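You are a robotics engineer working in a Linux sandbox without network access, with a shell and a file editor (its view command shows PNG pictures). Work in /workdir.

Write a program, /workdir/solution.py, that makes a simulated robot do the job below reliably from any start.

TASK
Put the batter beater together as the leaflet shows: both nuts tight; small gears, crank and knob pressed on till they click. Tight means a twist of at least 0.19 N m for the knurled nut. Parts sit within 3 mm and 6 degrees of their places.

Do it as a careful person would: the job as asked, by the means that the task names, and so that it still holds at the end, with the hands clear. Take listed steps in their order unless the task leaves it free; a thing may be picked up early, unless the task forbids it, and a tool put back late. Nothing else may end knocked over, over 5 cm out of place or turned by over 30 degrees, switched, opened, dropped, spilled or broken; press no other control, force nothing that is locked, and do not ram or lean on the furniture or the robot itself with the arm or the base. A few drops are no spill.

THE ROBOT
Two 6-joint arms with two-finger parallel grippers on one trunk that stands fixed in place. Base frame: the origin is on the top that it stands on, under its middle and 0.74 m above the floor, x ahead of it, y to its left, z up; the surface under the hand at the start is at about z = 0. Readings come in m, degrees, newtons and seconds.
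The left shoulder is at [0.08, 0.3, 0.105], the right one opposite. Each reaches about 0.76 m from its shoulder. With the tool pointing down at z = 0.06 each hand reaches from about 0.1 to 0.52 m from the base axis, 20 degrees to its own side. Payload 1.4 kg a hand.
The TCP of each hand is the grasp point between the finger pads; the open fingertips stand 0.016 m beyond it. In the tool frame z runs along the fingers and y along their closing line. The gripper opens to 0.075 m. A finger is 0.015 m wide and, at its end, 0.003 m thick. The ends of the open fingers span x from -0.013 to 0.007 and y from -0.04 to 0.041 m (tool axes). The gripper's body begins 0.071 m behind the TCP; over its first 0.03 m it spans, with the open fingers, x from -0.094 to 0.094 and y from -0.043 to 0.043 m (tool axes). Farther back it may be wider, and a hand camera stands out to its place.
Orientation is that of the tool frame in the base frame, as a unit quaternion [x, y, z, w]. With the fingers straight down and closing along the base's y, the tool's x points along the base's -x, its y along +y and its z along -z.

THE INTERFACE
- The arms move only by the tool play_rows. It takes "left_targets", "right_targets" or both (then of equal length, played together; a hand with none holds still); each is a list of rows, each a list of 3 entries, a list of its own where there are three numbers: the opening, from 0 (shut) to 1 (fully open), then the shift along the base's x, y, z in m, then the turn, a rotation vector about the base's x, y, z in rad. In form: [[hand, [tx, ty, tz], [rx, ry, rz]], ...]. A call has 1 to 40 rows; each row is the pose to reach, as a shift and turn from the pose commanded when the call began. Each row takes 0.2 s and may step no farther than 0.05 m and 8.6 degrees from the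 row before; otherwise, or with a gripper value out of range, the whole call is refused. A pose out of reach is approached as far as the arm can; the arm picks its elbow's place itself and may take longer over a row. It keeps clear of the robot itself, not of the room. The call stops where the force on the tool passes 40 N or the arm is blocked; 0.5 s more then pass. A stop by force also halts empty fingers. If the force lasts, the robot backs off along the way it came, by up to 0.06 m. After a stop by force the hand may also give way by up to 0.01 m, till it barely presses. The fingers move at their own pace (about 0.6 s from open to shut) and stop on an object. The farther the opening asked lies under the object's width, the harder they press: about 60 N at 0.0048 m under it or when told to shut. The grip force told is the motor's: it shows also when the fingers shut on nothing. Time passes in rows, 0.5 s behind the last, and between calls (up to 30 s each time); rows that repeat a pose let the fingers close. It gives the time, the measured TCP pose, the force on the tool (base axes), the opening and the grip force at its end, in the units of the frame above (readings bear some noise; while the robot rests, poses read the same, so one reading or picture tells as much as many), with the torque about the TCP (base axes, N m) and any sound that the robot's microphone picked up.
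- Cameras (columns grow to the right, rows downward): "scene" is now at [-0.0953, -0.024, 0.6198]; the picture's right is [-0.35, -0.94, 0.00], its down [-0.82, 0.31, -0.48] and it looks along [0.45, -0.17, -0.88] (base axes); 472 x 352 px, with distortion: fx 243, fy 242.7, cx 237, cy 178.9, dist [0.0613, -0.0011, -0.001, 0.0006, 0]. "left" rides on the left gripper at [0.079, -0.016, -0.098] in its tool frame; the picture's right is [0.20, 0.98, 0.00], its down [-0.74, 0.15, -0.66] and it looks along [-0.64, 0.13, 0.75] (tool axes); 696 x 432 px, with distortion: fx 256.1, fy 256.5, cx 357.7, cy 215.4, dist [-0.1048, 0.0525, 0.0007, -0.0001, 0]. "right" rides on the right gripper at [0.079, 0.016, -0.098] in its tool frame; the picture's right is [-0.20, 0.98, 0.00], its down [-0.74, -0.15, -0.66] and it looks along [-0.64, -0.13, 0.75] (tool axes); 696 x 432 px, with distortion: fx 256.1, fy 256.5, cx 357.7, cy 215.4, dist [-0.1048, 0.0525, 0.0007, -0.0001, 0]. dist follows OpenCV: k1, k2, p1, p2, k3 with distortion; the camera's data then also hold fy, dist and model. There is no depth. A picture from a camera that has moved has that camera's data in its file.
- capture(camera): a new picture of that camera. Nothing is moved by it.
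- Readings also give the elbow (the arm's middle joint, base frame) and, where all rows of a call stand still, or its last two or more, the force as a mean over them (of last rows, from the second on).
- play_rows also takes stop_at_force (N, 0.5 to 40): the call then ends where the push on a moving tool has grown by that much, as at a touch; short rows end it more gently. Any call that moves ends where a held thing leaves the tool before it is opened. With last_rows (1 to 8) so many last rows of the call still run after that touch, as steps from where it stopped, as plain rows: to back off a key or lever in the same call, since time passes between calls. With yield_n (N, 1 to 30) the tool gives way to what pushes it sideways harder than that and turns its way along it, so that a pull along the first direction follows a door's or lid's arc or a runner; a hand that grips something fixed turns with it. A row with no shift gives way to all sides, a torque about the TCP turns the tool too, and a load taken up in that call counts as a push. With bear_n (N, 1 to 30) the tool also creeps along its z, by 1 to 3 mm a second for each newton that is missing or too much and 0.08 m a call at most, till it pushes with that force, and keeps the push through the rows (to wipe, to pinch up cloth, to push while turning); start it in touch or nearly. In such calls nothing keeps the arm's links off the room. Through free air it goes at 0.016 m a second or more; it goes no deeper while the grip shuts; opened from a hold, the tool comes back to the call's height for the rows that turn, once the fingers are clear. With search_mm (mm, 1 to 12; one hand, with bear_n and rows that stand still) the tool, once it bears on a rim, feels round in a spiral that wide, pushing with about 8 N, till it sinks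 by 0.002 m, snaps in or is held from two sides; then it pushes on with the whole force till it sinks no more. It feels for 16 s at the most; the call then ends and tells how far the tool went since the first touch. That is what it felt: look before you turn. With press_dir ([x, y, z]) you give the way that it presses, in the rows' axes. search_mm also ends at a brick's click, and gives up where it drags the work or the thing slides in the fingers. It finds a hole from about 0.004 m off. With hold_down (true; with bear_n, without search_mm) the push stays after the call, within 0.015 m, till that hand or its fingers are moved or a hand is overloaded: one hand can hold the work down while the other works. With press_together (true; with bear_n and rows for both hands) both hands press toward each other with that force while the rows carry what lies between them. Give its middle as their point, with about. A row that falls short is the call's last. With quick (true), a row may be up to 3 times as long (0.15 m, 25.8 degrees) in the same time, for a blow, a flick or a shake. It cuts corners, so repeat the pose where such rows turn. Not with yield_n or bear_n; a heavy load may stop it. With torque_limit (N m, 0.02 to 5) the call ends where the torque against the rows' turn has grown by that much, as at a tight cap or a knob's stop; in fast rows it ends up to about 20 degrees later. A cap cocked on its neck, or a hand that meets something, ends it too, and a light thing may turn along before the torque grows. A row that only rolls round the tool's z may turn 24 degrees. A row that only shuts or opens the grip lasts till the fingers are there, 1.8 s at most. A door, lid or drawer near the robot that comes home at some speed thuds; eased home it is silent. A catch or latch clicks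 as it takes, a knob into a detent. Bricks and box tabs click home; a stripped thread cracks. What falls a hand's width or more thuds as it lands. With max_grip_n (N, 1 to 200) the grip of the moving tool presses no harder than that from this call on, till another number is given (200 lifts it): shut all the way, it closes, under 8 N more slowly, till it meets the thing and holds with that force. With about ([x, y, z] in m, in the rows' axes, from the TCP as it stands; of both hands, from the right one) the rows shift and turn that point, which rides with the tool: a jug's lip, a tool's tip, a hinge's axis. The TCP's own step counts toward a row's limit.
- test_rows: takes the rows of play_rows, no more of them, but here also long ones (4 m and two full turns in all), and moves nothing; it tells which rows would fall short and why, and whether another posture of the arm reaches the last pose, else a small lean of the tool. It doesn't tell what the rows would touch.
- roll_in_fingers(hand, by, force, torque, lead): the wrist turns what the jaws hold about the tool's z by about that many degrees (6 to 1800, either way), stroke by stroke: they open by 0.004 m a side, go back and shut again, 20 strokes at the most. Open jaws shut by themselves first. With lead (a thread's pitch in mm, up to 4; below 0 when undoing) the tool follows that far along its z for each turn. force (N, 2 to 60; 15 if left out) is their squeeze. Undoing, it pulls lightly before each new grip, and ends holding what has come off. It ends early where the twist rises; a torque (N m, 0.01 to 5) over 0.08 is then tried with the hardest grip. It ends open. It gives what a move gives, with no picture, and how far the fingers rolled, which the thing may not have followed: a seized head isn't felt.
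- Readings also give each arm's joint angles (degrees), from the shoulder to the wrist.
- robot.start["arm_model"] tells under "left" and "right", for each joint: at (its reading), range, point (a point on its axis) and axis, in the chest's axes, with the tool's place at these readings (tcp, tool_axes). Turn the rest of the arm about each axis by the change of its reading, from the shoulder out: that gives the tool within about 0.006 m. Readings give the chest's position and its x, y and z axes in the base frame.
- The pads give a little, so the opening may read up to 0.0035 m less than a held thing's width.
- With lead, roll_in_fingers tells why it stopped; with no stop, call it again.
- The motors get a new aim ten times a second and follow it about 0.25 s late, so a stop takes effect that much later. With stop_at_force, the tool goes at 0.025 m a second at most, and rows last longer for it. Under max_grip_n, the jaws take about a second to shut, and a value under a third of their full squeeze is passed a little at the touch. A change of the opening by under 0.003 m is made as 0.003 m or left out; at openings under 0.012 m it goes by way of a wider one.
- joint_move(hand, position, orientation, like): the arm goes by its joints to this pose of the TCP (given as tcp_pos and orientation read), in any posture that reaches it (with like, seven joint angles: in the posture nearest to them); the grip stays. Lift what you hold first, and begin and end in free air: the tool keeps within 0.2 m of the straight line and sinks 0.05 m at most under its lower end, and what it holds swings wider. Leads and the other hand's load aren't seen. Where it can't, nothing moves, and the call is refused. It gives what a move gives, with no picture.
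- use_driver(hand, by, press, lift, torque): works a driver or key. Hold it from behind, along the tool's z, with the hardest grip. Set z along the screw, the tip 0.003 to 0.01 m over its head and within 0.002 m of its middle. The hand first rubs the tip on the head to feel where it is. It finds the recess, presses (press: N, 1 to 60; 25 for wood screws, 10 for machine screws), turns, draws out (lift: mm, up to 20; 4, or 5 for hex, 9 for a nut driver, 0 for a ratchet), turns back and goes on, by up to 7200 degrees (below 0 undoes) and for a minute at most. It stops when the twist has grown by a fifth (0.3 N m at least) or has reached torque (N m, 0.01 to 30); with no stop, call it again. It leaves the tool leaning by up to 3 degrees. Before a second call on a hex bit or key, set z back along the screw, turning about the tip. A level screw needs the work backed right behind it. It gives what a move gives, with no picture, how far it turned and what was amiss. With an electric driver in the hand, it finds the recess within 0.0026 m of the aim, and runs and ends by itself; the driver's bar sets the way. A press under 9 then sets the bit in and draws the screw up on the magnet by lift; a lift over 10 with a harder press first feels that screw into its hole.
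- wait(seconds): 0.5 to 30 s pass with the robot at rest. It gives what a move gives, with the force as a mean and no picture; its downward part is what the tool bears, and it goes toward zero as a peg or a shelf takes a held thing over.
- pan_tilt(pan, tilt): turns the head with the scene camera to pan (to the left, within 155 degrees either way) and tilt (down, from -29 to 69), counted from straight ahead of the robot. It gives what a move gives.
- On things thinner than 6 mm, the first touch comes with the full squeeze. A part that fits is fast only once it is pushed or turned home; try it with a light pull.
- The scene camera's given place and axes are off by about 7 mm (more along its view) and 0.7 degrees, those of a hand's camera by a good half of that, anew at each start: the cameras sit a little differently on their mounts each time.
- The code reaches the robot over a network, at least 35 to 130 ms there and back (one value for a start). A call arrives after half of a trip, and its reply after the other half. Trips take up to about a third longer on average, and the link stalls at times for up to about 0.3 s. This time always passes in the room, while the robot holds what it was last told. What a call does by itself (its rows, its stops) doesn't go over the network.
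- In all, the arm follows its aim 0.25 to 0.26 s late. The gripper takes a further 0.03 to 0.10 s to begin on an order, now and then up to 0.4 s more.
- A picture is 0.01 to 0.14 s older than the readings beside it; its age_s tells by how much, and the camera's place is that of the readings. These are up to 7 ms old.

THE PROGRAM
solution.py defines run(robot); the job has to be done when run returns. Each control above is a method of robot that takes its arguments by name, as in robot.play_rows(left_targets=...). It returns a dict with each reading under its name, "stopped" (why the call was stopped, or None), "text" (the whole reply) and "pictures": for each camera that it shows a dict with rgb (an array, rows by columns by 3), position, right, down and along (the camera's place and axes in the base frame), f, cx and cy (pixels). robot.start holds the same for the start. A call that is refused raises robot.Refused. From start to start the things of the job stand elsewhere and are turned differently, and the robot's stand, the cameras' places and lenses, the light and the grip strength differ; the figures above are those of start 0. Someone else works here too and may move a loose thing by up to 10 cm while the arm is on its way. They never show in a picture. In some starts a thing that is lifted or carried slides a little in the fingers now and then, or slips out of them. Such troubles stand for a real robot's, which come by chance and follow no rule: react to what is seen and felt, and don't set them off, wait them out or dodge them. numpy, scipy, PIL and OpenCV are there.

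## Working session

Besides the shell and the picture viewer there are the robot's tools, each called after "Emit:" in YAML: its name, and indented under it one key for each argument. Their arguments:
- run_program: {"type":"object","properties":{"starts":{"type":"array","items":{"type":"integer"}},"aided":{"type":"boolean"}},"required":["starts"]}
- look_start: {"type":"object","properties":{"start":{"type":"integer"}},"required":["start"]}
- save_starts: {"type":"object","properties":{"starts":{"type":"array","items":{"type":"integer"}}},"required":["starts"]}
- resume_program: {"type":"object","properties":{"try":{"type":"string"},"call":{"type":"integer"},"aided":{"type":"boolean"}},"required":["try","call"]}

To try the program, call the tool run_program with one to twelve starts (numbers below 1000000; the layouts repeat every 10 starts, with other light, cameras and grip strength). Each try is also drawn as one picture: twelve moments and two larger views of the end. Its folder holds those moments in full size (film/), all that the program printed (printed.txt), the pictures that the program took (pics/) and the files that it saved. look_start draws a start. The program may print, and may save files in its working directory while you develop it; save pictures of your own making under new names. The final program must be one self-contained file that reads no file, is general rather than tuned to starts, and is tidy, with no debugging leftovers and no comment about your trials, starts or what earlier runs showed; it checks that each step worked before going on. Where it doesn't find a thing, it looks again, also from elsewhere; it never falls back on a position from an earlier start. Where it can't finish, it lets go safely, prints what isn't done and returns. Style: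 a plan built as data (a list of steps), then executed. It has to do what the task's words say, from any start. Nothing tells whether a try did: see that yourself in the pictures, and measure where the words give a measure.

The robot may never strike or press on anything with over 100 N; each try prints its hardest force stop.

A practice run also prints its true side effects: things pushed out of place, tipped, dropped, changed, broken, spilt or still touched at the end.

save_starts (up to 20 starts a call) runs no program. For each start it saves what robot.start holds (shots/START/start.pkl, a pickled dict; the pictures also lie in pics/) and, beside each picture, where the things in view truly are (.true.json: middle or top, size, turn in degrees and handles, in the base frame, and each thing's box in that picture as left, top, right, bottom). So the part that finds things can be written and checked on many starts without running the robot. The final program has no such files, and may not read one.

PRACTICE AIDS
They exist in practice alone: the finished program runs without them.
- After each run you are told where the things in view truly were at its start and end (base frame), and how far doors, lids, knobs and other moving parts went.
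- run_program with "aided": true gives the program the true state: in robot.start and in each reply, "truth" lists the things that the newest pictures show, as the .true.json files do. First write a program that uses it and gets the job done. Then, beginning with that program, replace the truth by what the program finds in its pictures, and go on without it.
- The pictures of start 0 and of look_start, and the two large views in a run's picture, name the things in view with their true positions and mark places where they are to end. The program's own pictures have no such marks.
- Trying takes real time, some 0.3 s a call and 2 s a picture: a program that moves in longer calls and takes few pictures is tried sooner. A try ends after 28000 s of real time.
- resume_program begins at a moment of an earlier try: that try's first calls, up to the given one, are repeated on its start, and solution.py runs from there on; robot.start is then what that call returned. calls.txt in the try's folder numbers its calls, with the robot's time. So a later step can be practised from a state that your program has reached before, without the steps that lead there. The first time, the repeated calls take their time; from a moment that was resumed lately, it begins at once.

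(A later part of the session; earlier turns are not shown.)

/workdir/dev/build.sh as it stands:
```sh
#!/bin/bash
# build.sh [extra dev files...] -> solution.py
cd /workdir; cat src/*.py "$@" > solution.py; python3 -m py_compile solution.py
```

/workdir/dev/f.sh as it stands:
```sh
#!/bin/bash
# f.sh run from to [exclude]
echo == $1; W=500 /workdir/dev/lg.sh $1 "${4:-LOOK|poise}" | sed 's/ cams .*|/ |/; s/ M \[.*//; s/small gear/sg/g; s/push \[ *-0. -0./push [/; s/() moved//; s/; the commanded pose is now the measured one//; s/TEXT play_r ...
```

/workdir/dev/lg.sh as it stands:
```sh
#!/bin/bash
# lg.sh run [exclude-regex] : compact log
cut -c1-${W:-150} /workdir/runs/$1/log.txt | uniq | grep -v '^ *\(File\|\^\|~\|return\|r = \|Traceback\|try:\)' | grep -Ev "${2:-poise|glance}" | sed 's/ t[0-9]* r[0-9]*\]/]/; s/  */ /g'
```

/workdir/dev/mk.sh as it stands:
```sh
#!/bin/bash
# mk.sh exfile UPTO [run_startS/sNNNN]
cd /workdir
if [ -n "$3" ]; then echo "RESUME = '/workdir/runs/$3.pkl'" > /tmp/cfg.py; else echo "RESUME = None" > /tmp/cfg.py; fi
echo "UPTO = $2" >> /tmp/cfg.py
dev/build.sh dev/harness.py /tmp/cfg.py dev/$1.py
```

```bash
cd /workdir && C=200 dev/f.sh 027_start25 130 182 'height|push'; C=200 dev/f.sh 027_start26 129 190 'height|push'
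```

```text
== 027_start25
[130] glance beater 1.11 moved [-0.1 -0.4 0.7] [-0.1 0.3 0. ] | sta0.98 pot1.02
[130] CHECK first beater True [-0.1 -0.4 0.7] [-0.1 0.3 0. ] stand[216, -121, 82]y-2.0t0 beater[183, -120, 77]y-169.0t0
[130] SAVED first beater
[130] STEP second beater
[130] TAKE beater right p140 w42.0 c6.0 at [ 625.7 -359. 15.8] up -0.25
[136] glance beater 0.77 moved [-0. -0.4 -0.1] [ 0.2 -0.3 0.7] | 
[136] glance beater 0.74 moved [ 2.6 0.8 -0. ] [ 0.1 -0.2 0.5] | 
[136] glance beater 0.78 moved [-0.4 -0.9 -0.1] [ 0.2 -0.4 0.7] | 
[138] poise 1x miss 2.1 -> 0.0 h [7.5] bias [-0. -0.07 -0.06 0.06 -0.03 -0.07]
[141] dip 3x left -0.6 dq [ 0.09 0.8 0.14 -0.1 0.03 -0.02]
[142] took gap 36.9 N 49.6 off [-1.1 -0. -1.1] [-0. -0.1 -0.1]
[144] glance beater 1.05 moved [ 0.2 -0.3 0.2] [-0.3 -0.9 -0.1] | 
[144] glance beater 1.05 moved [ 0.1 -0.3 0.4] [-0.8 -0.9 0.4] | 
[144] glance beater 1.05 moved [-0.1 -0.3 0.5] [-2.2 -0.9 2. ] | 
[144] PUT DOWN [231. 100.1 29.9] [ 28.9 126.4 100.5]
[151] TAKE beater left p60 w11.7 c0.8 at [255. 150. 17.1] up -0.22
[157] glance beater 1.20 moved [ 0.5 -1.6 -0.1] [-0. 0. 0.] | 
[160] poise 2x miss 7.3 -> 0.9 h [8.7] bias [-0.06 -0.11 0.02 -0.12 0.12 0.02]
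[163] dip 3x left 8.5 dq [ 0.1 1.97 -1.67 2.16 0.03 0.02]
[164] PRINT second beater: the fingers met something on their way to the beater <put_on>fetch>take
[164] STEP second beater
[164] TAKE beater left p70 w11.7 c1.7 at [255.5 148.4 16.9] up -0.23
[168] glance beater 1.09 moved [ 0.2 -0.2 -0.1] [-0.1 0. -0.2] | 
[168] glance beater 1.08 moved [ 0.3 -0.3 -0.1] [-0.1 0. -0.2] | 
[168] glance beater 1.09 moved [ 0.4 -0.3 -0.1] [-0.1 0. -0.2] | 
[170] poise 1x miss 6.6 -> 0.5 h [9.3] bias [ 0. -0.06 0.07 -0.06 0.16 -0.16]
[171] dip 1x left 0.0 dq [ 0.25 2.9 -0.17 0.33 -0.05 0.11]
[172] took gap 10.6 N 49.9 off [0.4 0. 0.5] [ 0.1 -0.1 -0.1]
[174] glance beater 1.62 moved [-0.7 0.2 -0.1] [ 0.2 1.4 -0.5] | 
[176] PRINT second beater: the right arm finds no way <put_on>thread>watch>go
[177] PUT DOWN [231.5 98.4 29.8] [-106.2 -3.8 -39.5]
== 027_start26
[129] glance beater 1.21 moved [-0.7 0.4 0.6] [0.3 0. 0. ] | sta1.03 pot1.20
[129] CHECK first beater True [-0.7 0.4 0.6] [0.3 0. 0. ] stand[268, -64, 82]y70.0t0 beater[256, -94, 77]y105.0t0
[129] SAVED first beater
[129] STEP second beater
[129] TAKE beater right p140 w11.7 c4.3 at [ 455.5 -582.8 15.6] up -0.22
[136] glance beater 1.14 moved [-0.6 1.1 0.1] [ 0.1 0. -0.1] | 
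[136] glance beater 1.15 moved [-1. 2.7 0.1] [ 0.1 0. -0. ] | 
[136] glance beater 1.15 moved [-1.1 3.4 0.1] [ 0. 0. -0.] | 
[138] poise 1x miss 2.6 -> 0.2 h [7.3] bias [ 0.02 -0.05 -0.13 0.14 0.06 0.1 ]
[141] dip 3x left -1.4 dq [ 0.07 1.08 -0.09 0.11 -0.02 0. ]
[142] took gap 10.4 N 54.2 off [-0.4 0. -1.2] [ 0.1 -0.1 0.1]
[144] glance beater 0.96 moved [0.2 0. 1.5] [0.1 0.1 0.1] | 
[144] glance beater 0.97 moved [0.1 0. 1.6] [0.1 0.1 0. ] | 
[144] glance beater 0.72 moved [-13.8 0.1 -6.4] [7.6 5.1 5.2] | 
[144] PUT DOWN [141. 40.1 29.9] [ 28.9 126.4 100.5]
[151] TAKE beater left p60 w11.7 c1.0 at [165. 90. 17.1] up -0.22
[157] glance beater 1.14 moved [ 0.5 -1.3 -0.1] [ 0. -0. -0.3] | 
[157] glance beater 1.01 moved [-4.4 1.3 -0. ] [-0. 0. 0.] | 
[157] glance beater 0.96 moved [-11.6 -6. 0. ] [-0. 0. -0.9] | 
[160] poise 2x miss 8.0 -> 1.1 h [9.] bias [-0.12 -0.11 -0.02 -0.07 0.08 0.11]
[163] dip 3x left 7.7 dq [ 0.3 2.99 -1.59 1.53 0.65 -0.23]
[164] PRINT second beater: the fingers met something on their way to the beater <put_on>fetch>take
[164] STEP second beater
[164] TAKE beater left p60 w11.7 c2.0 at [165.5 88.7 17. ] up -0.22
[168] glance beater 1.22 moved [ 0.4 -0.7 -0.2] [ 0. -0. 0.2] | 
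[170] poise 1x miss 8.0 -> 0.5 h [8.5] bias [-0.12 -0.02 -0.13 0.01 0.14 0.07]
[173] dip 3x left 8.2 dq [ 0.15 3.08 -1.9 1.89 0.75 -0.14]
[174] PRINT second beater: the fingers met something on their way to the beater <put_on>fetch>take
[174] STEP second beater
[174] TAKE beater left p70 w5.8 c2.4 at [165.9 88. 16.8] up -0.22
[178] glance beater 1.17 moved [-0.8 0.3 -0.1] [ 0. -0. 0.2] | 
[180] poise 1x miss 8.0 -> 0.4 h [8.9] bias [-0.08 -0.07 -0.15 0.06 0.06 -0.02]
[181] dip 1x left 0.6 dq [ 0.07 3.39 -0.04 0.16 0.14 0.1 ]
[182] took gap 4.9 N 54.1 off [-0.8 -0. 0.1] [-0.1 -0.5 -0.2]
[184] glance beater 1.81 moved [ 0.2 -0.2 -0.6] [ 0. -0.1 -0. ] | 
[190] glance beater 1.20 moved [-0.4 0. 1. ] [-0.2 -0.1 0.4] | sta1.06 pot1.46 bea1.20
```

```bash
cd /workdir && dev/mk.sh ex10 14 && tail -22 solution.py | head -20
```

```text
    while True:
        for k in range(4):
            f = open(f'/tmp/slot{k}', 'a')
            try: fcntl.flock(f, fcntl.LOCK_EX | fcntl.LOCK_NB); Dev.slot = f; return
            except OSError: f.close()
        import select; select.select([], [], [], 1)
def _free(*a):
    gc.collect(); ctypes.CDLL('libc.so.6').malloc_trim(0)
    if getattr(Dev, 'slot', None): Dev.slot.close(); Dev.slot = None
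wrap_(Calibration, '__init__', before=_slot); wrap_(Job, 'survey', _free); wrap_(Job, 'look_for', _free)
RESUME = None
UPTO = 14
def run(robot):
    job = start(robot, RESUME)
    try:
        if RESUME is None: job.survey(); save(job, 'survey'); say('lacks', [k for k in LOOKS if job.room.lacks(k)])
        for step in PLAN[:UPTO]:
            if step.name not in job.built: job.do(step); save(job, step.name)
        _print('all done')
    except Exception:
```

Emit:
run_program:
  starts: [40,41,42,43,44,45,46,47]
  aided: false

```text
start 40: the program ran to its end; ended at 1716 s after 850 calls; force stops 0; side effects: none; picture: runs/029_start40/film.png
truly, at the start (base frame, m): beater stand middle [0.264, -0.14, 0.082], turned -18.0 degrees; beating pot middle [0.246, 0.104, 0.043], turned -92.0 degrees; gear bridge middle [0.432, 0.105, 0.029], turned -90.0 degrees; drive gear middle [0.395, -0.526, 0.023], turned -6.0 degrees; gear cover middle [0.508, 0.105, 0.021], turned -90.0 degrees; wire beater middle [0.314, -0.292, 0.065], turned 141.0 degrees; spacer sleeve middle [0.175, -0.394, 0.011], turned -179.0 degrees; wire beater middle [0.491, -0.085, 0.057], turned 42.0 degrees; spacer sleeve middle [0.242, -0.447, 0.019], turned 54.0 degrees; crank arm middle [0.282, -0.569, 0.009], turned 34.0 degrees; crank knob middle [0.503, -0.505, 0.012], turned -98.0 degrees; small gear middle [0.36, 0.044, 0.009], turned 173.0 degrees; knurled nut middle [0.417, -0.375, 0.014], turned -174.0 degrees; small gear middle [0.189, -0.276, 0.009], turned 15.0 degrees; knurled nut middle [0.545, -0.412, 0.006], turned -141.0 degrees; short divider middle [0.288, -0.652, 0.051], turned 0.0 degrees
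truly, at the end (base frame, m): beater stand middle [0.264, -0.14, 0.082], turned -18.0 degrees; beating pot middle [0.264, -0.14, 0.059], turned -17.0 degrees; gear bridge middle [0.264, -0.14, 0.123], turned -18.0 degrees; drive gear middle [0.263, -0.14, 0.142], turned 37.0 degrees; gear cover middle [0.263, -0.139, 0.144], turned -17.0 degrees; wire beater middle [0.295, -0.149, 0.077], turned 177.0 degrees; wire beater middle [0.233, -0.13, 0.077], turned 87.0 degrees; crank arm middle [0.291, -0.144, 0.17], turned -10.0 degrees; crank knob middle [0.32, -0.15, 0.187], turned 28.0 degrees; small gear middle [0.295, -0.149, 0.13], turned 162.0 degrees; knurled nut middle [0.176, -0.112, 0.154], turned -82.0 degrees; small gear middle [0.233, -0.13, 0.13], turned 99.0 degrees; knurled nut middle [0.351, -0.168, 0.154], turned -144.0 degrees; short divider middle [0.288, -0.652, 0.051], turned 0.0 degrees; beater parts board middle [0.373, -0.368, 0.018], turned -90.0 degrees; short divider middle [0.288, -0.694, 0.051], turned 0.0 degrees
all done

start 41: the program ran to its end; ended at 1682 s after 827 calls; force stops 0; side effects: none; picture: runs/029_start41/film.png
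truly, at the start (base frame, m): beater stand middle [0.319, -0.069, 0.082], turned -88.0 degrees; beating pot middle [0.271, 0.236, 0.043], turned -119.0 degrees; gear bridge middle [0.432, 0.155, 0.029], turned -90.0 degrees; drive gear middle [0.488, -0.143, 0.023], turned -82.0 degrees; gear cover middle [0.508, 0.155, 0.021], turned -90.0 degrees; wire beater middle [0.359, -0.479, 0.057], turned -35.0 degrees; spacer sleeve middle [0.496, -0.01, 0.011], turned -13.0 degrees; wire beater middle [0.49, -0.48, 0.057], turned -90.0 degrees; spacer sleeve middle [0.461, -0.022, 0.011], turned 178.0 degrees; crank arm middle [0.299, -0.283, 0.017], turned 18.0 degrees; crank knob middle [0.273, -0.392, 0.02], turned 3.0 degrees; small gear middle [0.193, -0.224, 0.009], turned 82.0 degrees; knurled nut middle [0.431, -0.487, 0.006], turned 161.0 degrees; small gear middle [0.154, -0.032, 0.009], turned -40.0 degrees; knurled nut middle [0.202, -0.364, 0.006], turned 43.0 degrees; short divider middle [0.288, -0.644, 0.051], turned 0.0 degrees
truly, at the end (base frame, m): beater stand middle [0.319, -0.069, 0.082], turned -87.0 degrees; beating pot middle [0.319, -0.069, 0.059], turned 92.0 degrees; gear bridge middle [0.319, -0.069, 0.123], turned -87.0 degrees; drive gear middle [0.319, -0.069, 0.142], turned -65.0 degrees; gear cover middle [0.32, -0.069, 0.144], turned -87.0 degrees; wire beater middle [0.321, -0.101, 0.077], turned 43.0 degrees; spacer sleeve middle [0.316, 0.022, 0.13], turned -24.0 degrees; wire beater middle [0.318, -0.037, 0.077], turned -16.0 degrees; crank arm middle [0.313, -0.042, 0.17], turned 104.0 degrees; crank knob middle [0.306, -0.013, 0.187], turned 178.0 degrees; knurled nut middle [0.323, -0.161, 0.154], turned -136.0 degrees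; knurled nut middle [0.315, 0.023, 0.154], turned 170.0 degrees; short divider middle [0.288, -0.602, 0.051], turned 0.0 degrees; short divider middle [0.288, -0.644, 0.051], turned 0.0 degrees; short divider middle [0.288, -0.686, 0.051], turned 0.0 degrees; beater parts board middle [0.373, -0.318, 0.018], turned -90.0 degrees
all done

start 42: the program ran to its end; ended at 1669 s after 833 calls; force stops 0; side effects: none; picture: runs/029_start42/film.png
truly, at the start (base frame, m): beater stand middle [0.309, -0.079, 0.082], turned -90.0 degrees; beating pot middle [0.246, 0.171, 0.043], turned -11.0 degrees; gear bridge middle [0.432, 0.105, 0.029], turned -90.0 degrees; drive gear middle [0.441, -0.222, 0.023], turned -166.0 degrees; gear cover middle [0.508, 0.105, 0.021], turned -90.0 degrees; wire beater middle [0.449, -0.139, 0.057], turned -89.0 degrees; spacer sleeve middle [0.293, -0.525, 0.011], turned 84.0 degrees; wire beater middle [0.457, -0.058, 0.057], turned -38.0 degrees; spacer sleeve middle [0.43, -0.474, 0.019], turned -136.0 degrees; crank arm middle [0.355, -0.443, 0.017], turned 124.0 degrees; crank knob middle [0.246, -0.444, 0.02], turned 147.0 degrees; small gear middle [0.387, -0.298, 0.017], turned 93.0 degrees; knurled nut middle [0.186, -0.017, 0.006], turned 168.0 degrees; small gear middle [0.538, -0.465, 0.009], turned 103.0 degrees; knurled nut middle [0.157, -0.315, 0.006], turned 172.0 degrees; short divider middle [0.288, -0.652, 0.051], turned 0.0 degrees
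truly, at the end (base frame, m): beater stand middle [0.309, -0.079, 0.082], turned -90.0 degrees; beating pot middle [0.309, -0.079, 0.059], turned -90.0 degrees; gear bridge middle [0.309, -0.079, 0.123], turned -90.0 degrees; drive gear middle [0.309, -0.079, 0.142], turned -124.0 degrees; gear cover middle [0.309, -0.08, 0.144], turned -90.0 degrees; wire beater middle [0.31, -0.047, 0.077], turned -86.0 degrees; spacer sleeve middle [0.31, 0.014, 0.13], turned 157.0 degrees; wire beater middle [0.31, -0.112, 0.077], turned -31.0 degrees; crank arm middle [0.305, -0.052, 0.17], turned 99.0 degrees; crank knob middle [0.3, -0.022, 0.187], turned -172.0 degrees; knurled nut middle [0.31, 0.013, 0.154], turned -161.0 degrees; knurled nut middle [0.309, -0.171, 0.154], turned -128.0 degrees; short divider middle [0.288, -0.652, 0.051], turned 0.0 degrees; beater parts board middle [0.364, -0.378, 0.018], turned -92.0 degrees; short divider middle [0.288, -0.694, 0.051], turned 0.0 degrees; short divider middle [0.288, -0.736, 0.051], turned 0.0 degrees
all done

start 43: the program ran to its end; ended at 1890 s after 956 calls; force stops 0; side effects: none; picture: runs/029_start43/film.png
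truly, at the start (base frame, m): beater stand middle [0.214, 0.025, 0.082], turned 14.0 degrees; beating pot middle [0.263, 0.284, 0.043], turned 103.0 degrees; gear bridge middle [0.432, 0.205, 0.029], turned -90.0 degrees; drive gear middle [0.575, -0.344, 0.023], turned 75.0 degrees; gear cover middle [0.508, 0.205, 0.021], turned -90.0 degrees; wire beater middle [0.149, -0.119, 0.057], turned -126.0 degrees; spacer sleeve middle [0.409, 0.018, 0.011], turned 77.0 degrees; wire beater middle [0.319, -0.173, 0.065], turned -34.0 degrees; spacer sleeve middle [0.122, -0.256, 0.011], turned -73.0 degrees; crank arm middle [0.219, -0.437, 0.009], turned 29.0 degrees; crank knob middle [0.175, -0.249, 0.012], turned -72.0 degrees; small gear middle [0.428, -0.372, 0.017], turned 21.0 degrees; knurled nut middle [0.487, -0.051, 0.006], turned 0.0 degrees; small gear middle [0.366, -0.36, 0.017], turned 57.0 degrees; knurled nut middle [0.412, -0.329, 0.014], turned -76.0 degrees; beater parts board middle [0.373, -0.268, 0.018], turned -90.0 degrees
truly, at the end (base frame, m): beater stand middle [0.214, 0.025, 0.082], turned 14.0 degrees; beating pot middle [0.215, 0.025, 0.059], turned -166.0 degrees; gear bridge middle [0.214, 0.025, 0.123], turned -166.0 degrees; drive gear middle [0.215, 0.025, 0.142], turned 137.0 degrees; gear cover middle [0.215, 0.025, 0.144], turned 14.0 degrees; wire beater middle [0.246, 0.033, 0.077], turned -125.0 degrees; wire beater middle [0.183, 0.017, 0.077], turned 14.0 degrees; crank arm middle [0.189, 0.016, 0.17], turned -161.0 degrees; crank knob middle [0.16, 0.006, 0.187], turned -84.0 degrees; knurled nut middle [0.125, 0.003, 0.154], turned 48.0 degrees; knurled nut middle [0.304, 0.047, 0.154], turned -87.0 degrees;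 short divider middle [0.288, -0.552, 0.051], turned 0.0 degrees; short divider middle [0.288, -0.594, 0.051], turned 0.0 degrees; short divider middle [0.288, -0.636, 0.051], turned 0.0 degrees; short divider middle [0.288, -0.678, 0.051], turned 0.0 degrees; divider rack middle [0.323, -0.615, 0.017], turned -90.0 degrees
all done

start 44: the program ran to its end; ended at 2200 s after 1078 calls; force stops 0; side effects: none; picture: runs/029_start44/film.png
truly, at the start (base frame, m): beater stand middle [0.199, 0.12, 0.082], turned 174.0 degrees; beating pot middle [0.26, 0.44, 0.043], turned -102.0 degrees; gear bridge middle [0.328, 0.252, 0.012], turned 177.0 degrees; drive gear middle [0.42, -0.234, 0.028], turned -175.0 degrees; gear cover middle [0.508, 0.355, 0.021], turned -90.0 degrees; wire beater middle [0.592, -0.194, 0.057], turned -84.0 degrees; spacer sleeve middle [0.129, -0.02, 0.011], turned 79.0 degrees; wire beater middle [0.487, 0.095, 0.057], turned -156.0 degrees; spacer sleeve middle [0.481, -0.209, 0.019], turned 131.0 degrees; crank arm middle [0.284, -0.166, 0.017], turned -60.0 degrees; crank knob middle [0.416, 0.022, 0.012], turned 115.0 degrees; small gear middle [0.17, -0.32, 0.009], turned 105.0 degrees; knurled nut middle [0.487, 0.026, 0.006], turned -28.0 degrees; small gear middle [0.502, -0.118, 0.017], turned 147.0 degrees; knurled nut middle [0.079, -0.035, 0.006], turned 53.0 degrees; plate rest middle [0.47, 0.355, 0.009], turned -90.0 degrees
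truly, at the end (base frame, m): beater stand middle [0.199, 0.12, 0.082], turned 174.0 degrees; beating pot middle [0.199, 0.12, 0.059], turned 174.0 degrees; gear bridge middle [0.199, 0.12, 0.123], turned 174.0 degrees; drive gear middle [0.2, 0.12, 0.142], turned -90.0 degrees; gear cover middle [0.199, 0.121, 0.144], turned 174.0 degrees; wire beater middle [0.167, 0.124, 0.077], turned 3.0 degrees; wire beater middle [0.231, 0.117, 0.077], turned -180.0 degrees; crank arm middle [0.172, 0.121, 0.17], turned 178.0 degrees; crank knob middle [0.142, 0.122, 0.187], turned -134.0 degrees; knurled nut middle [0.291, 0.11, 0.154], turned -25.0 degrees; knurled nut middle [0.108, 0.13, 0.154], turned -24.0 degrees; short divider middle [0.288, -0.486, 0.051], turned 0.0 degrees; short divider middle [0.288, -0.444, 0.051], turned 0.0 degrees; short divider middle [0.288, -0.528, 0.051], turned 0.0 degrees; short divider middle [0.288, -0.402, 0.051], turned 0.0 degrees; divider rack middle [0.323, -0.465, 0.017], turned -90.0 degrees
all done

start 45: the program ran to its end; ended at 1764 s after 863 calls; force stops 0; side effects: none; picture: runs/029_start45/film.png
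truly, at the start (base frame, m): beater stand middle [0.216, -0.121, 0.082], turned -2.0 degrees; beating pot middle [0.261, 0.251, 0.043], turned -72.0 degrees; gear bridge middle [0.307, 0.04, 0.012], turned -11.0 degrees; drive gear middle [0.426, -0.222, 0.031], turned 80.0 degrees; gear cover middle [0.478, 0.176, 0.021], turned -86.0 degrees; wire beater middle [0.236, -0.463, 0.057], turned 85.0 degrees; spacer sleeve middle [0.236, -0.385, 0.019], turned -79.0 degrees; wire beater middle [0.621, -0.355, 0.015], turned 28.0 degrees; spacer sleeve middle [0.426, -0.159, 0.011], turned 132.0 degrees; crank arm middle [0.503, -0.052, 0.009], turned 50.0 degrees; crank knob middle [0.492, -0.238, 0.019], turned 40.0 degrees; small gear middle [0.374, -0.127, 0.009], turned 24.0 degrees; knurled nut middle [0.364, -0.227, 0.014], turned -72.0 degrees; small gear middle [0.509, -0.177, 0.009], turned 73.0 degrees; knurled nut middle [0.443, -0.421, 0.014], turned -60.0 degrees; beater parts board middle [0.373, -0.318, 0.018], turned -90.0 degrees
truly, at the end (base frame, m): beater stand middle [0.216, -0.121, 0.082], turned -2.0 degrees; beating pot middle [0.216, -0.121, 0.059], turned 178.0 degrees; gear bridge middle [0.216, -0.121, 0.123], turned -2.0 degrees; drive gear middle [0.215, -0.121, 0.142], turned 96.0 degrees; gear cover middle [0.216, -0.121, 0.144], turned -1.0 degrees; spacer sleeve middle [0.307, -0.123, 0.129], turned 24.0 degrees; wire beater middle [0.249, -0.122, 0.077], turned 119.0 degrees; crank arm middle [0.243, -0.12, 0.17], turned 3.0 degrees; crank knob middle [0.273, -0.118, 0.187], turned 163.0 degrees; small gear middle [0.249, -0.122, 0.13], turned 23.0 degrees; knurled nut middle [0.308, -0.123, 0.154], turned -48.0 degrees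; knurled nut middle [0.124, -0.118, 0.154], turned 3.0 degrees; short divider middle [0.288, -0.602, 0.051], turned 0.0 degrees; short divider middle [0.288, -0.644, 0.051], turned 0.0 degrees; short divider middle [0.288, -0.686, 0.051], turned 0.0 degrees; beater parts board middle [0.373, -0.318, 0.018], turned -90.0 degrees
all done

start 46: the program ran to its end; ended at 1587 s after 854 calls; force stops 0; side effects: none; picture: runs/029_start46/film.png
truly, at the start (base frame, m): beater stand middle [0.268, -0.064, 0.082], turned 70.0 degrees; beating pot middle [0.253, 0.203, 0.043], turned -99.0 degrees; gear bridge middle [0.43, 0.157, 0.028], turned 90.0 degrees; drive gear middle [0.438, -0.18, 0.023], turned -29.0 degrees; gear cover middle [0.496, 0.081, 0.021], turned -94.0 degrees; wire beater middle [0.465, -0.577, 0.015], turned -169.0 degrees; spacer sleeve middle [0.256, -0.489, 0.008], turned 5.0 degrees; wire beater middle [0.399, -0.335, 0.065], turned 38.0 degrees; spacer sleeve middle [0.521, -0.155, 0.011], turned -165.0 degrees; crank arm middle [0.466, -0.107, 0.009], turned 163.0 degrees; crank knob middle [0.483, -0.444, 0.02], turned 5.0 degrees; small gear middle [0.38, -0.275, 0.017], turned 157.0 degrees; knurled nut middle [0.488, -0.382, 0.014], turned -179.0 degrees; knurled nut middle [0.274, -0.554, 0.006], turned -132.0 degrees; beater parts board middle [0.373, -0.368, 0.018], turned -90.0 degrees; plate rest middle [0.458, 0.083, 0.009], turned -94.0 degrees
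truly, at the end (base frame, m): beater stand middle [0.268, -0.064, 0.082], turned 70.0 degrees; beating pot middle [0.268, -0.064, 0.059], turned -110.0 degrees; gear bridge middle [0.268, -0.064, 0.123], turned 70.0 degrees; drive gear middle [0.268, -0.064, 0.142], turned 12.0 degrees; gear cover middle [0.268, -0.063, 0.144], turned -110.0 degrees; wire beater middle [0.278, -0.033, 0.077], turned -125.0 degrees; spacer sleeve middle [0.3, 0.023, 0.129], turned 130.0 degrees; wire beater middle [0.257, -0.095, 0.077], turned 100.0 degrees; crank arm middle [0.274, -0.037, 0.17], turned 76.0 degrees; crank knob middle [0.282, -0.008, 0.187], turned -76.0 degrees; knurled nut middle [0.299, 0.023, 0.154], turned -155.0 degrees; knurled nut middle [0.237, -0.15, 0.154], turned -76.0 degrees; short divider middle [0.288, -0.652, 0.051], turned 0.0 degrees; beater parts board middle [0.373, -0.368, 0.018], turned -90.0 degrees; short divider middle [0.288, -0.694, 0.051], turned 0.0 degrees; short divider middle [0.288, -0.736, 0.051], turned 0.0 degrees
all done

start 47: the program ran to its end; ended at 1703 s after 885 calls; force stops 0; side effects: none; picture: runs/029_start47/film.png
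truly, at the start (base frame, m): beater stand middle [0.324, 0.128, 0.082], turned -88.0 degrees; beating pot middle [0.279, 0.458, 0.043], turned -62.0 degrees; gear bridge middle [0.432, 0.355, 0.029], turned -90.0 degrees; drive gear middle [0.145, 0.042, 0.023], turned 47.0 degrees; gear cover middle [0.508, 0.355, 0.021], turned -90.0 degrees; wire beater middle [0.457, -0.03, 0.065], turned -117.0 degrees; spacer sleeve middle [0.469, -0.214, 0.019], turned -16.0 degrees; wire beater middle [0.301, -0.145, 0.065], turned 110.0 degrees; spacer sleeve middle [0.178, -0.24, 0.011], turned 51.0 degrees; crank arm middle [0.139, 0.127, 0.009], turned 154.0 degrees; crank knob middle [0.295, -0.229, 0.017], turned -118.0 degrees; small gear middle [0.219, 0.025, 0.009], turned -66.0 degrees; knurled nut middle [0.434, 0.216, 0.006], turned 7.0 degrees; small gear middle [0.414, -0.272, 0.009], turned -120.0 degrees; knurled nut middle [0.123, -0.117, 0.006], turned -168.0 degrees; plate rest middle [0.47, 0.355, 0.009], turned -90.0 degrees
truly, at the end (base frame, m): beater stand middle [0.324, 0.128, 0.082], turned -88.0 degrees; beating pot middle [0.324, 0.127, 0.059], turned -88.0 degrees; gear bridge middle [0.324, 0.128, 0.123], turned 92.0 degrees; drive gear middle [0.324, 0.128, 0.142], turned 49.0 degrees; gear cover middle [0.323, 0.128, 0.144], turned 92.0 degrees; wire beater middle [0.325, 0.095, 0.077], turned -128.0 degrees; wire beater middle [0.323, 0.16, 0.077], turned 136.0 degrees; crank arm middle [0.317, 0.155, 0.17], turned 104.0 degrees; crank knob middle [0.31, 0.184, 0.187], turned -151.0 degrees; knurled nut middle [0.326, 0.036, 0.154], turned -15.0 degrees; knurled nut middle [0.321, 0.22, 0.154], turned -98.0 degrees; short divider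 middle [0.288, -0.444, 0.051], turned 0.0 degrees; short divider middle [0.288, -0.486, 0.051], turned 0.0 degrees; short divider middle [0.288, -0.402, 0.051], turned 0.0 degrees; short divider middle [0.288, -0.528, 0.051], turned 0.0 degrees; divider rack middle [0.323, -0.465, 0.017], turned -90.0 degrees
all done
```

```bash
cd /workdir; for d in runs/029_start*; do echo "== $d"; grep -E "PRINT|LOOKED|TIGHTEN|lacks \[.+\]" $d/log.txt | sed 's/  */ /g; s/ t[0-9]* r[0-9]*\]/]/; s/np.float64//g' | cut -c1-170; grep CHECK $d/log.txt | awk '{printf "%s ", $0}' | grep -o "False" | wc -l; grep -c -E "snap|click" $d/log.txt; done; cat runs/029_start40/printed.txt | tail -20; ls runs/029_start40 | grep -v "^g0\|^s0"
```

```text
== runs/029_start40
[551] TIGHTEN True 9 calls, last 0.46 gap 23.3
[689] TIGHTEN True 8 calls, last 0.43 gap 23.1
[807] PRINT knob: the right arm cannot go straight to where it is needed <put_on>line
1
4
== runs/029_start41
[539] TIGHTEN True 8 calls, last 0.34 gap 23.0
[695] TIGHTEN True 9 calls, last 0.48 gap 23.0
0
4
== runs/029_start42
[566] TIGHTEN True 9 calls, last 0.45 gap 23.2
[734] TIGHTEN True 11 calls, last 0.51 gap 23.2
0
4
== runs/029_start43
[210] PRINT first small gear: the left arm fell short <put_on>thread>watch>go>move>play>play
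[337] PRINT drive gear: the right arm was stopped: stopped in row 4 (right hand): the held thing left the tool; the commanded pose is now the measured one <put_on>fetch>l
[401] LOOKED 61 calls; lacks [] [('drive gear', [553.4, -357.1, 22.6], (1.0))]
[681] TIGHTEN True 9 calls, last 0.5 gap 23.0
[835] TIGHTEN True 11 calls, last 0.45 gap 23.0
0
4
== runs/029_start44
[195] PRINT bridge: the left arm was stopped: stopped in row 5 (left hand): the held thing left the tool; the commanded pose is now the measured one <put_on>fasten>lower>
[310] PRINT second small gear: the second small gear does not go onto its pins <put_on>thread
[646] TIGHTEN True 8 calls, last 0.33 gap 23.0
[820] TIGHTEN True 7 calls, last 0.34 gap 23.5
[948] PRINT knob: the right arm was stopped: stopped in row 4 (right hand): the arm was blocked; the commanded pose is now the measured one <put_on>fasten>press>push>play
[982] PRINT knob: the knob does not click <fasten>press
[1012] PRINT knob: the knob does not click <fasten>press
[1045] PRINT knob: the knob does not click <fasten>press
1
7
== runs/029_start45
[553] TIGHTEN False 17 calls, last 0.04 gap 23.2
[584] TIGHTEN True 9 calls, last 0.34 gap 23.2
[733] TIGHTEN True 8 calls, last 0.45 gap 23.2
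0
4
== runs/029_start46
[550] TIGHTEN True 9 calls, last 0.5 gap 23.2
[696] TIGHTEN False 17 calls, last 0.06 gap 23.2
[717] TIGHTEN False 17 calls, last 0.14 gap 23.2
[735] TIGHTEN True 8 calls, last 0.42 gap 23.2
0
4
== runs/029_start47
[562] TIGHTEN True 7 calls, last 0.42 gap 23.2
[731] TIGHTEN True 12 calls, last 0.44 gap 23.2
[852] PRINT knob: the right arm was stopped: stopped in row 4 (right hand): the arm was blocked; the commanded pose is now the measured one <put_on>fasten>press>push>play
0
4
all done
calls.txt
film
film.png
log.txt
pics
printed.txt
rec.pkl
solution.py
```

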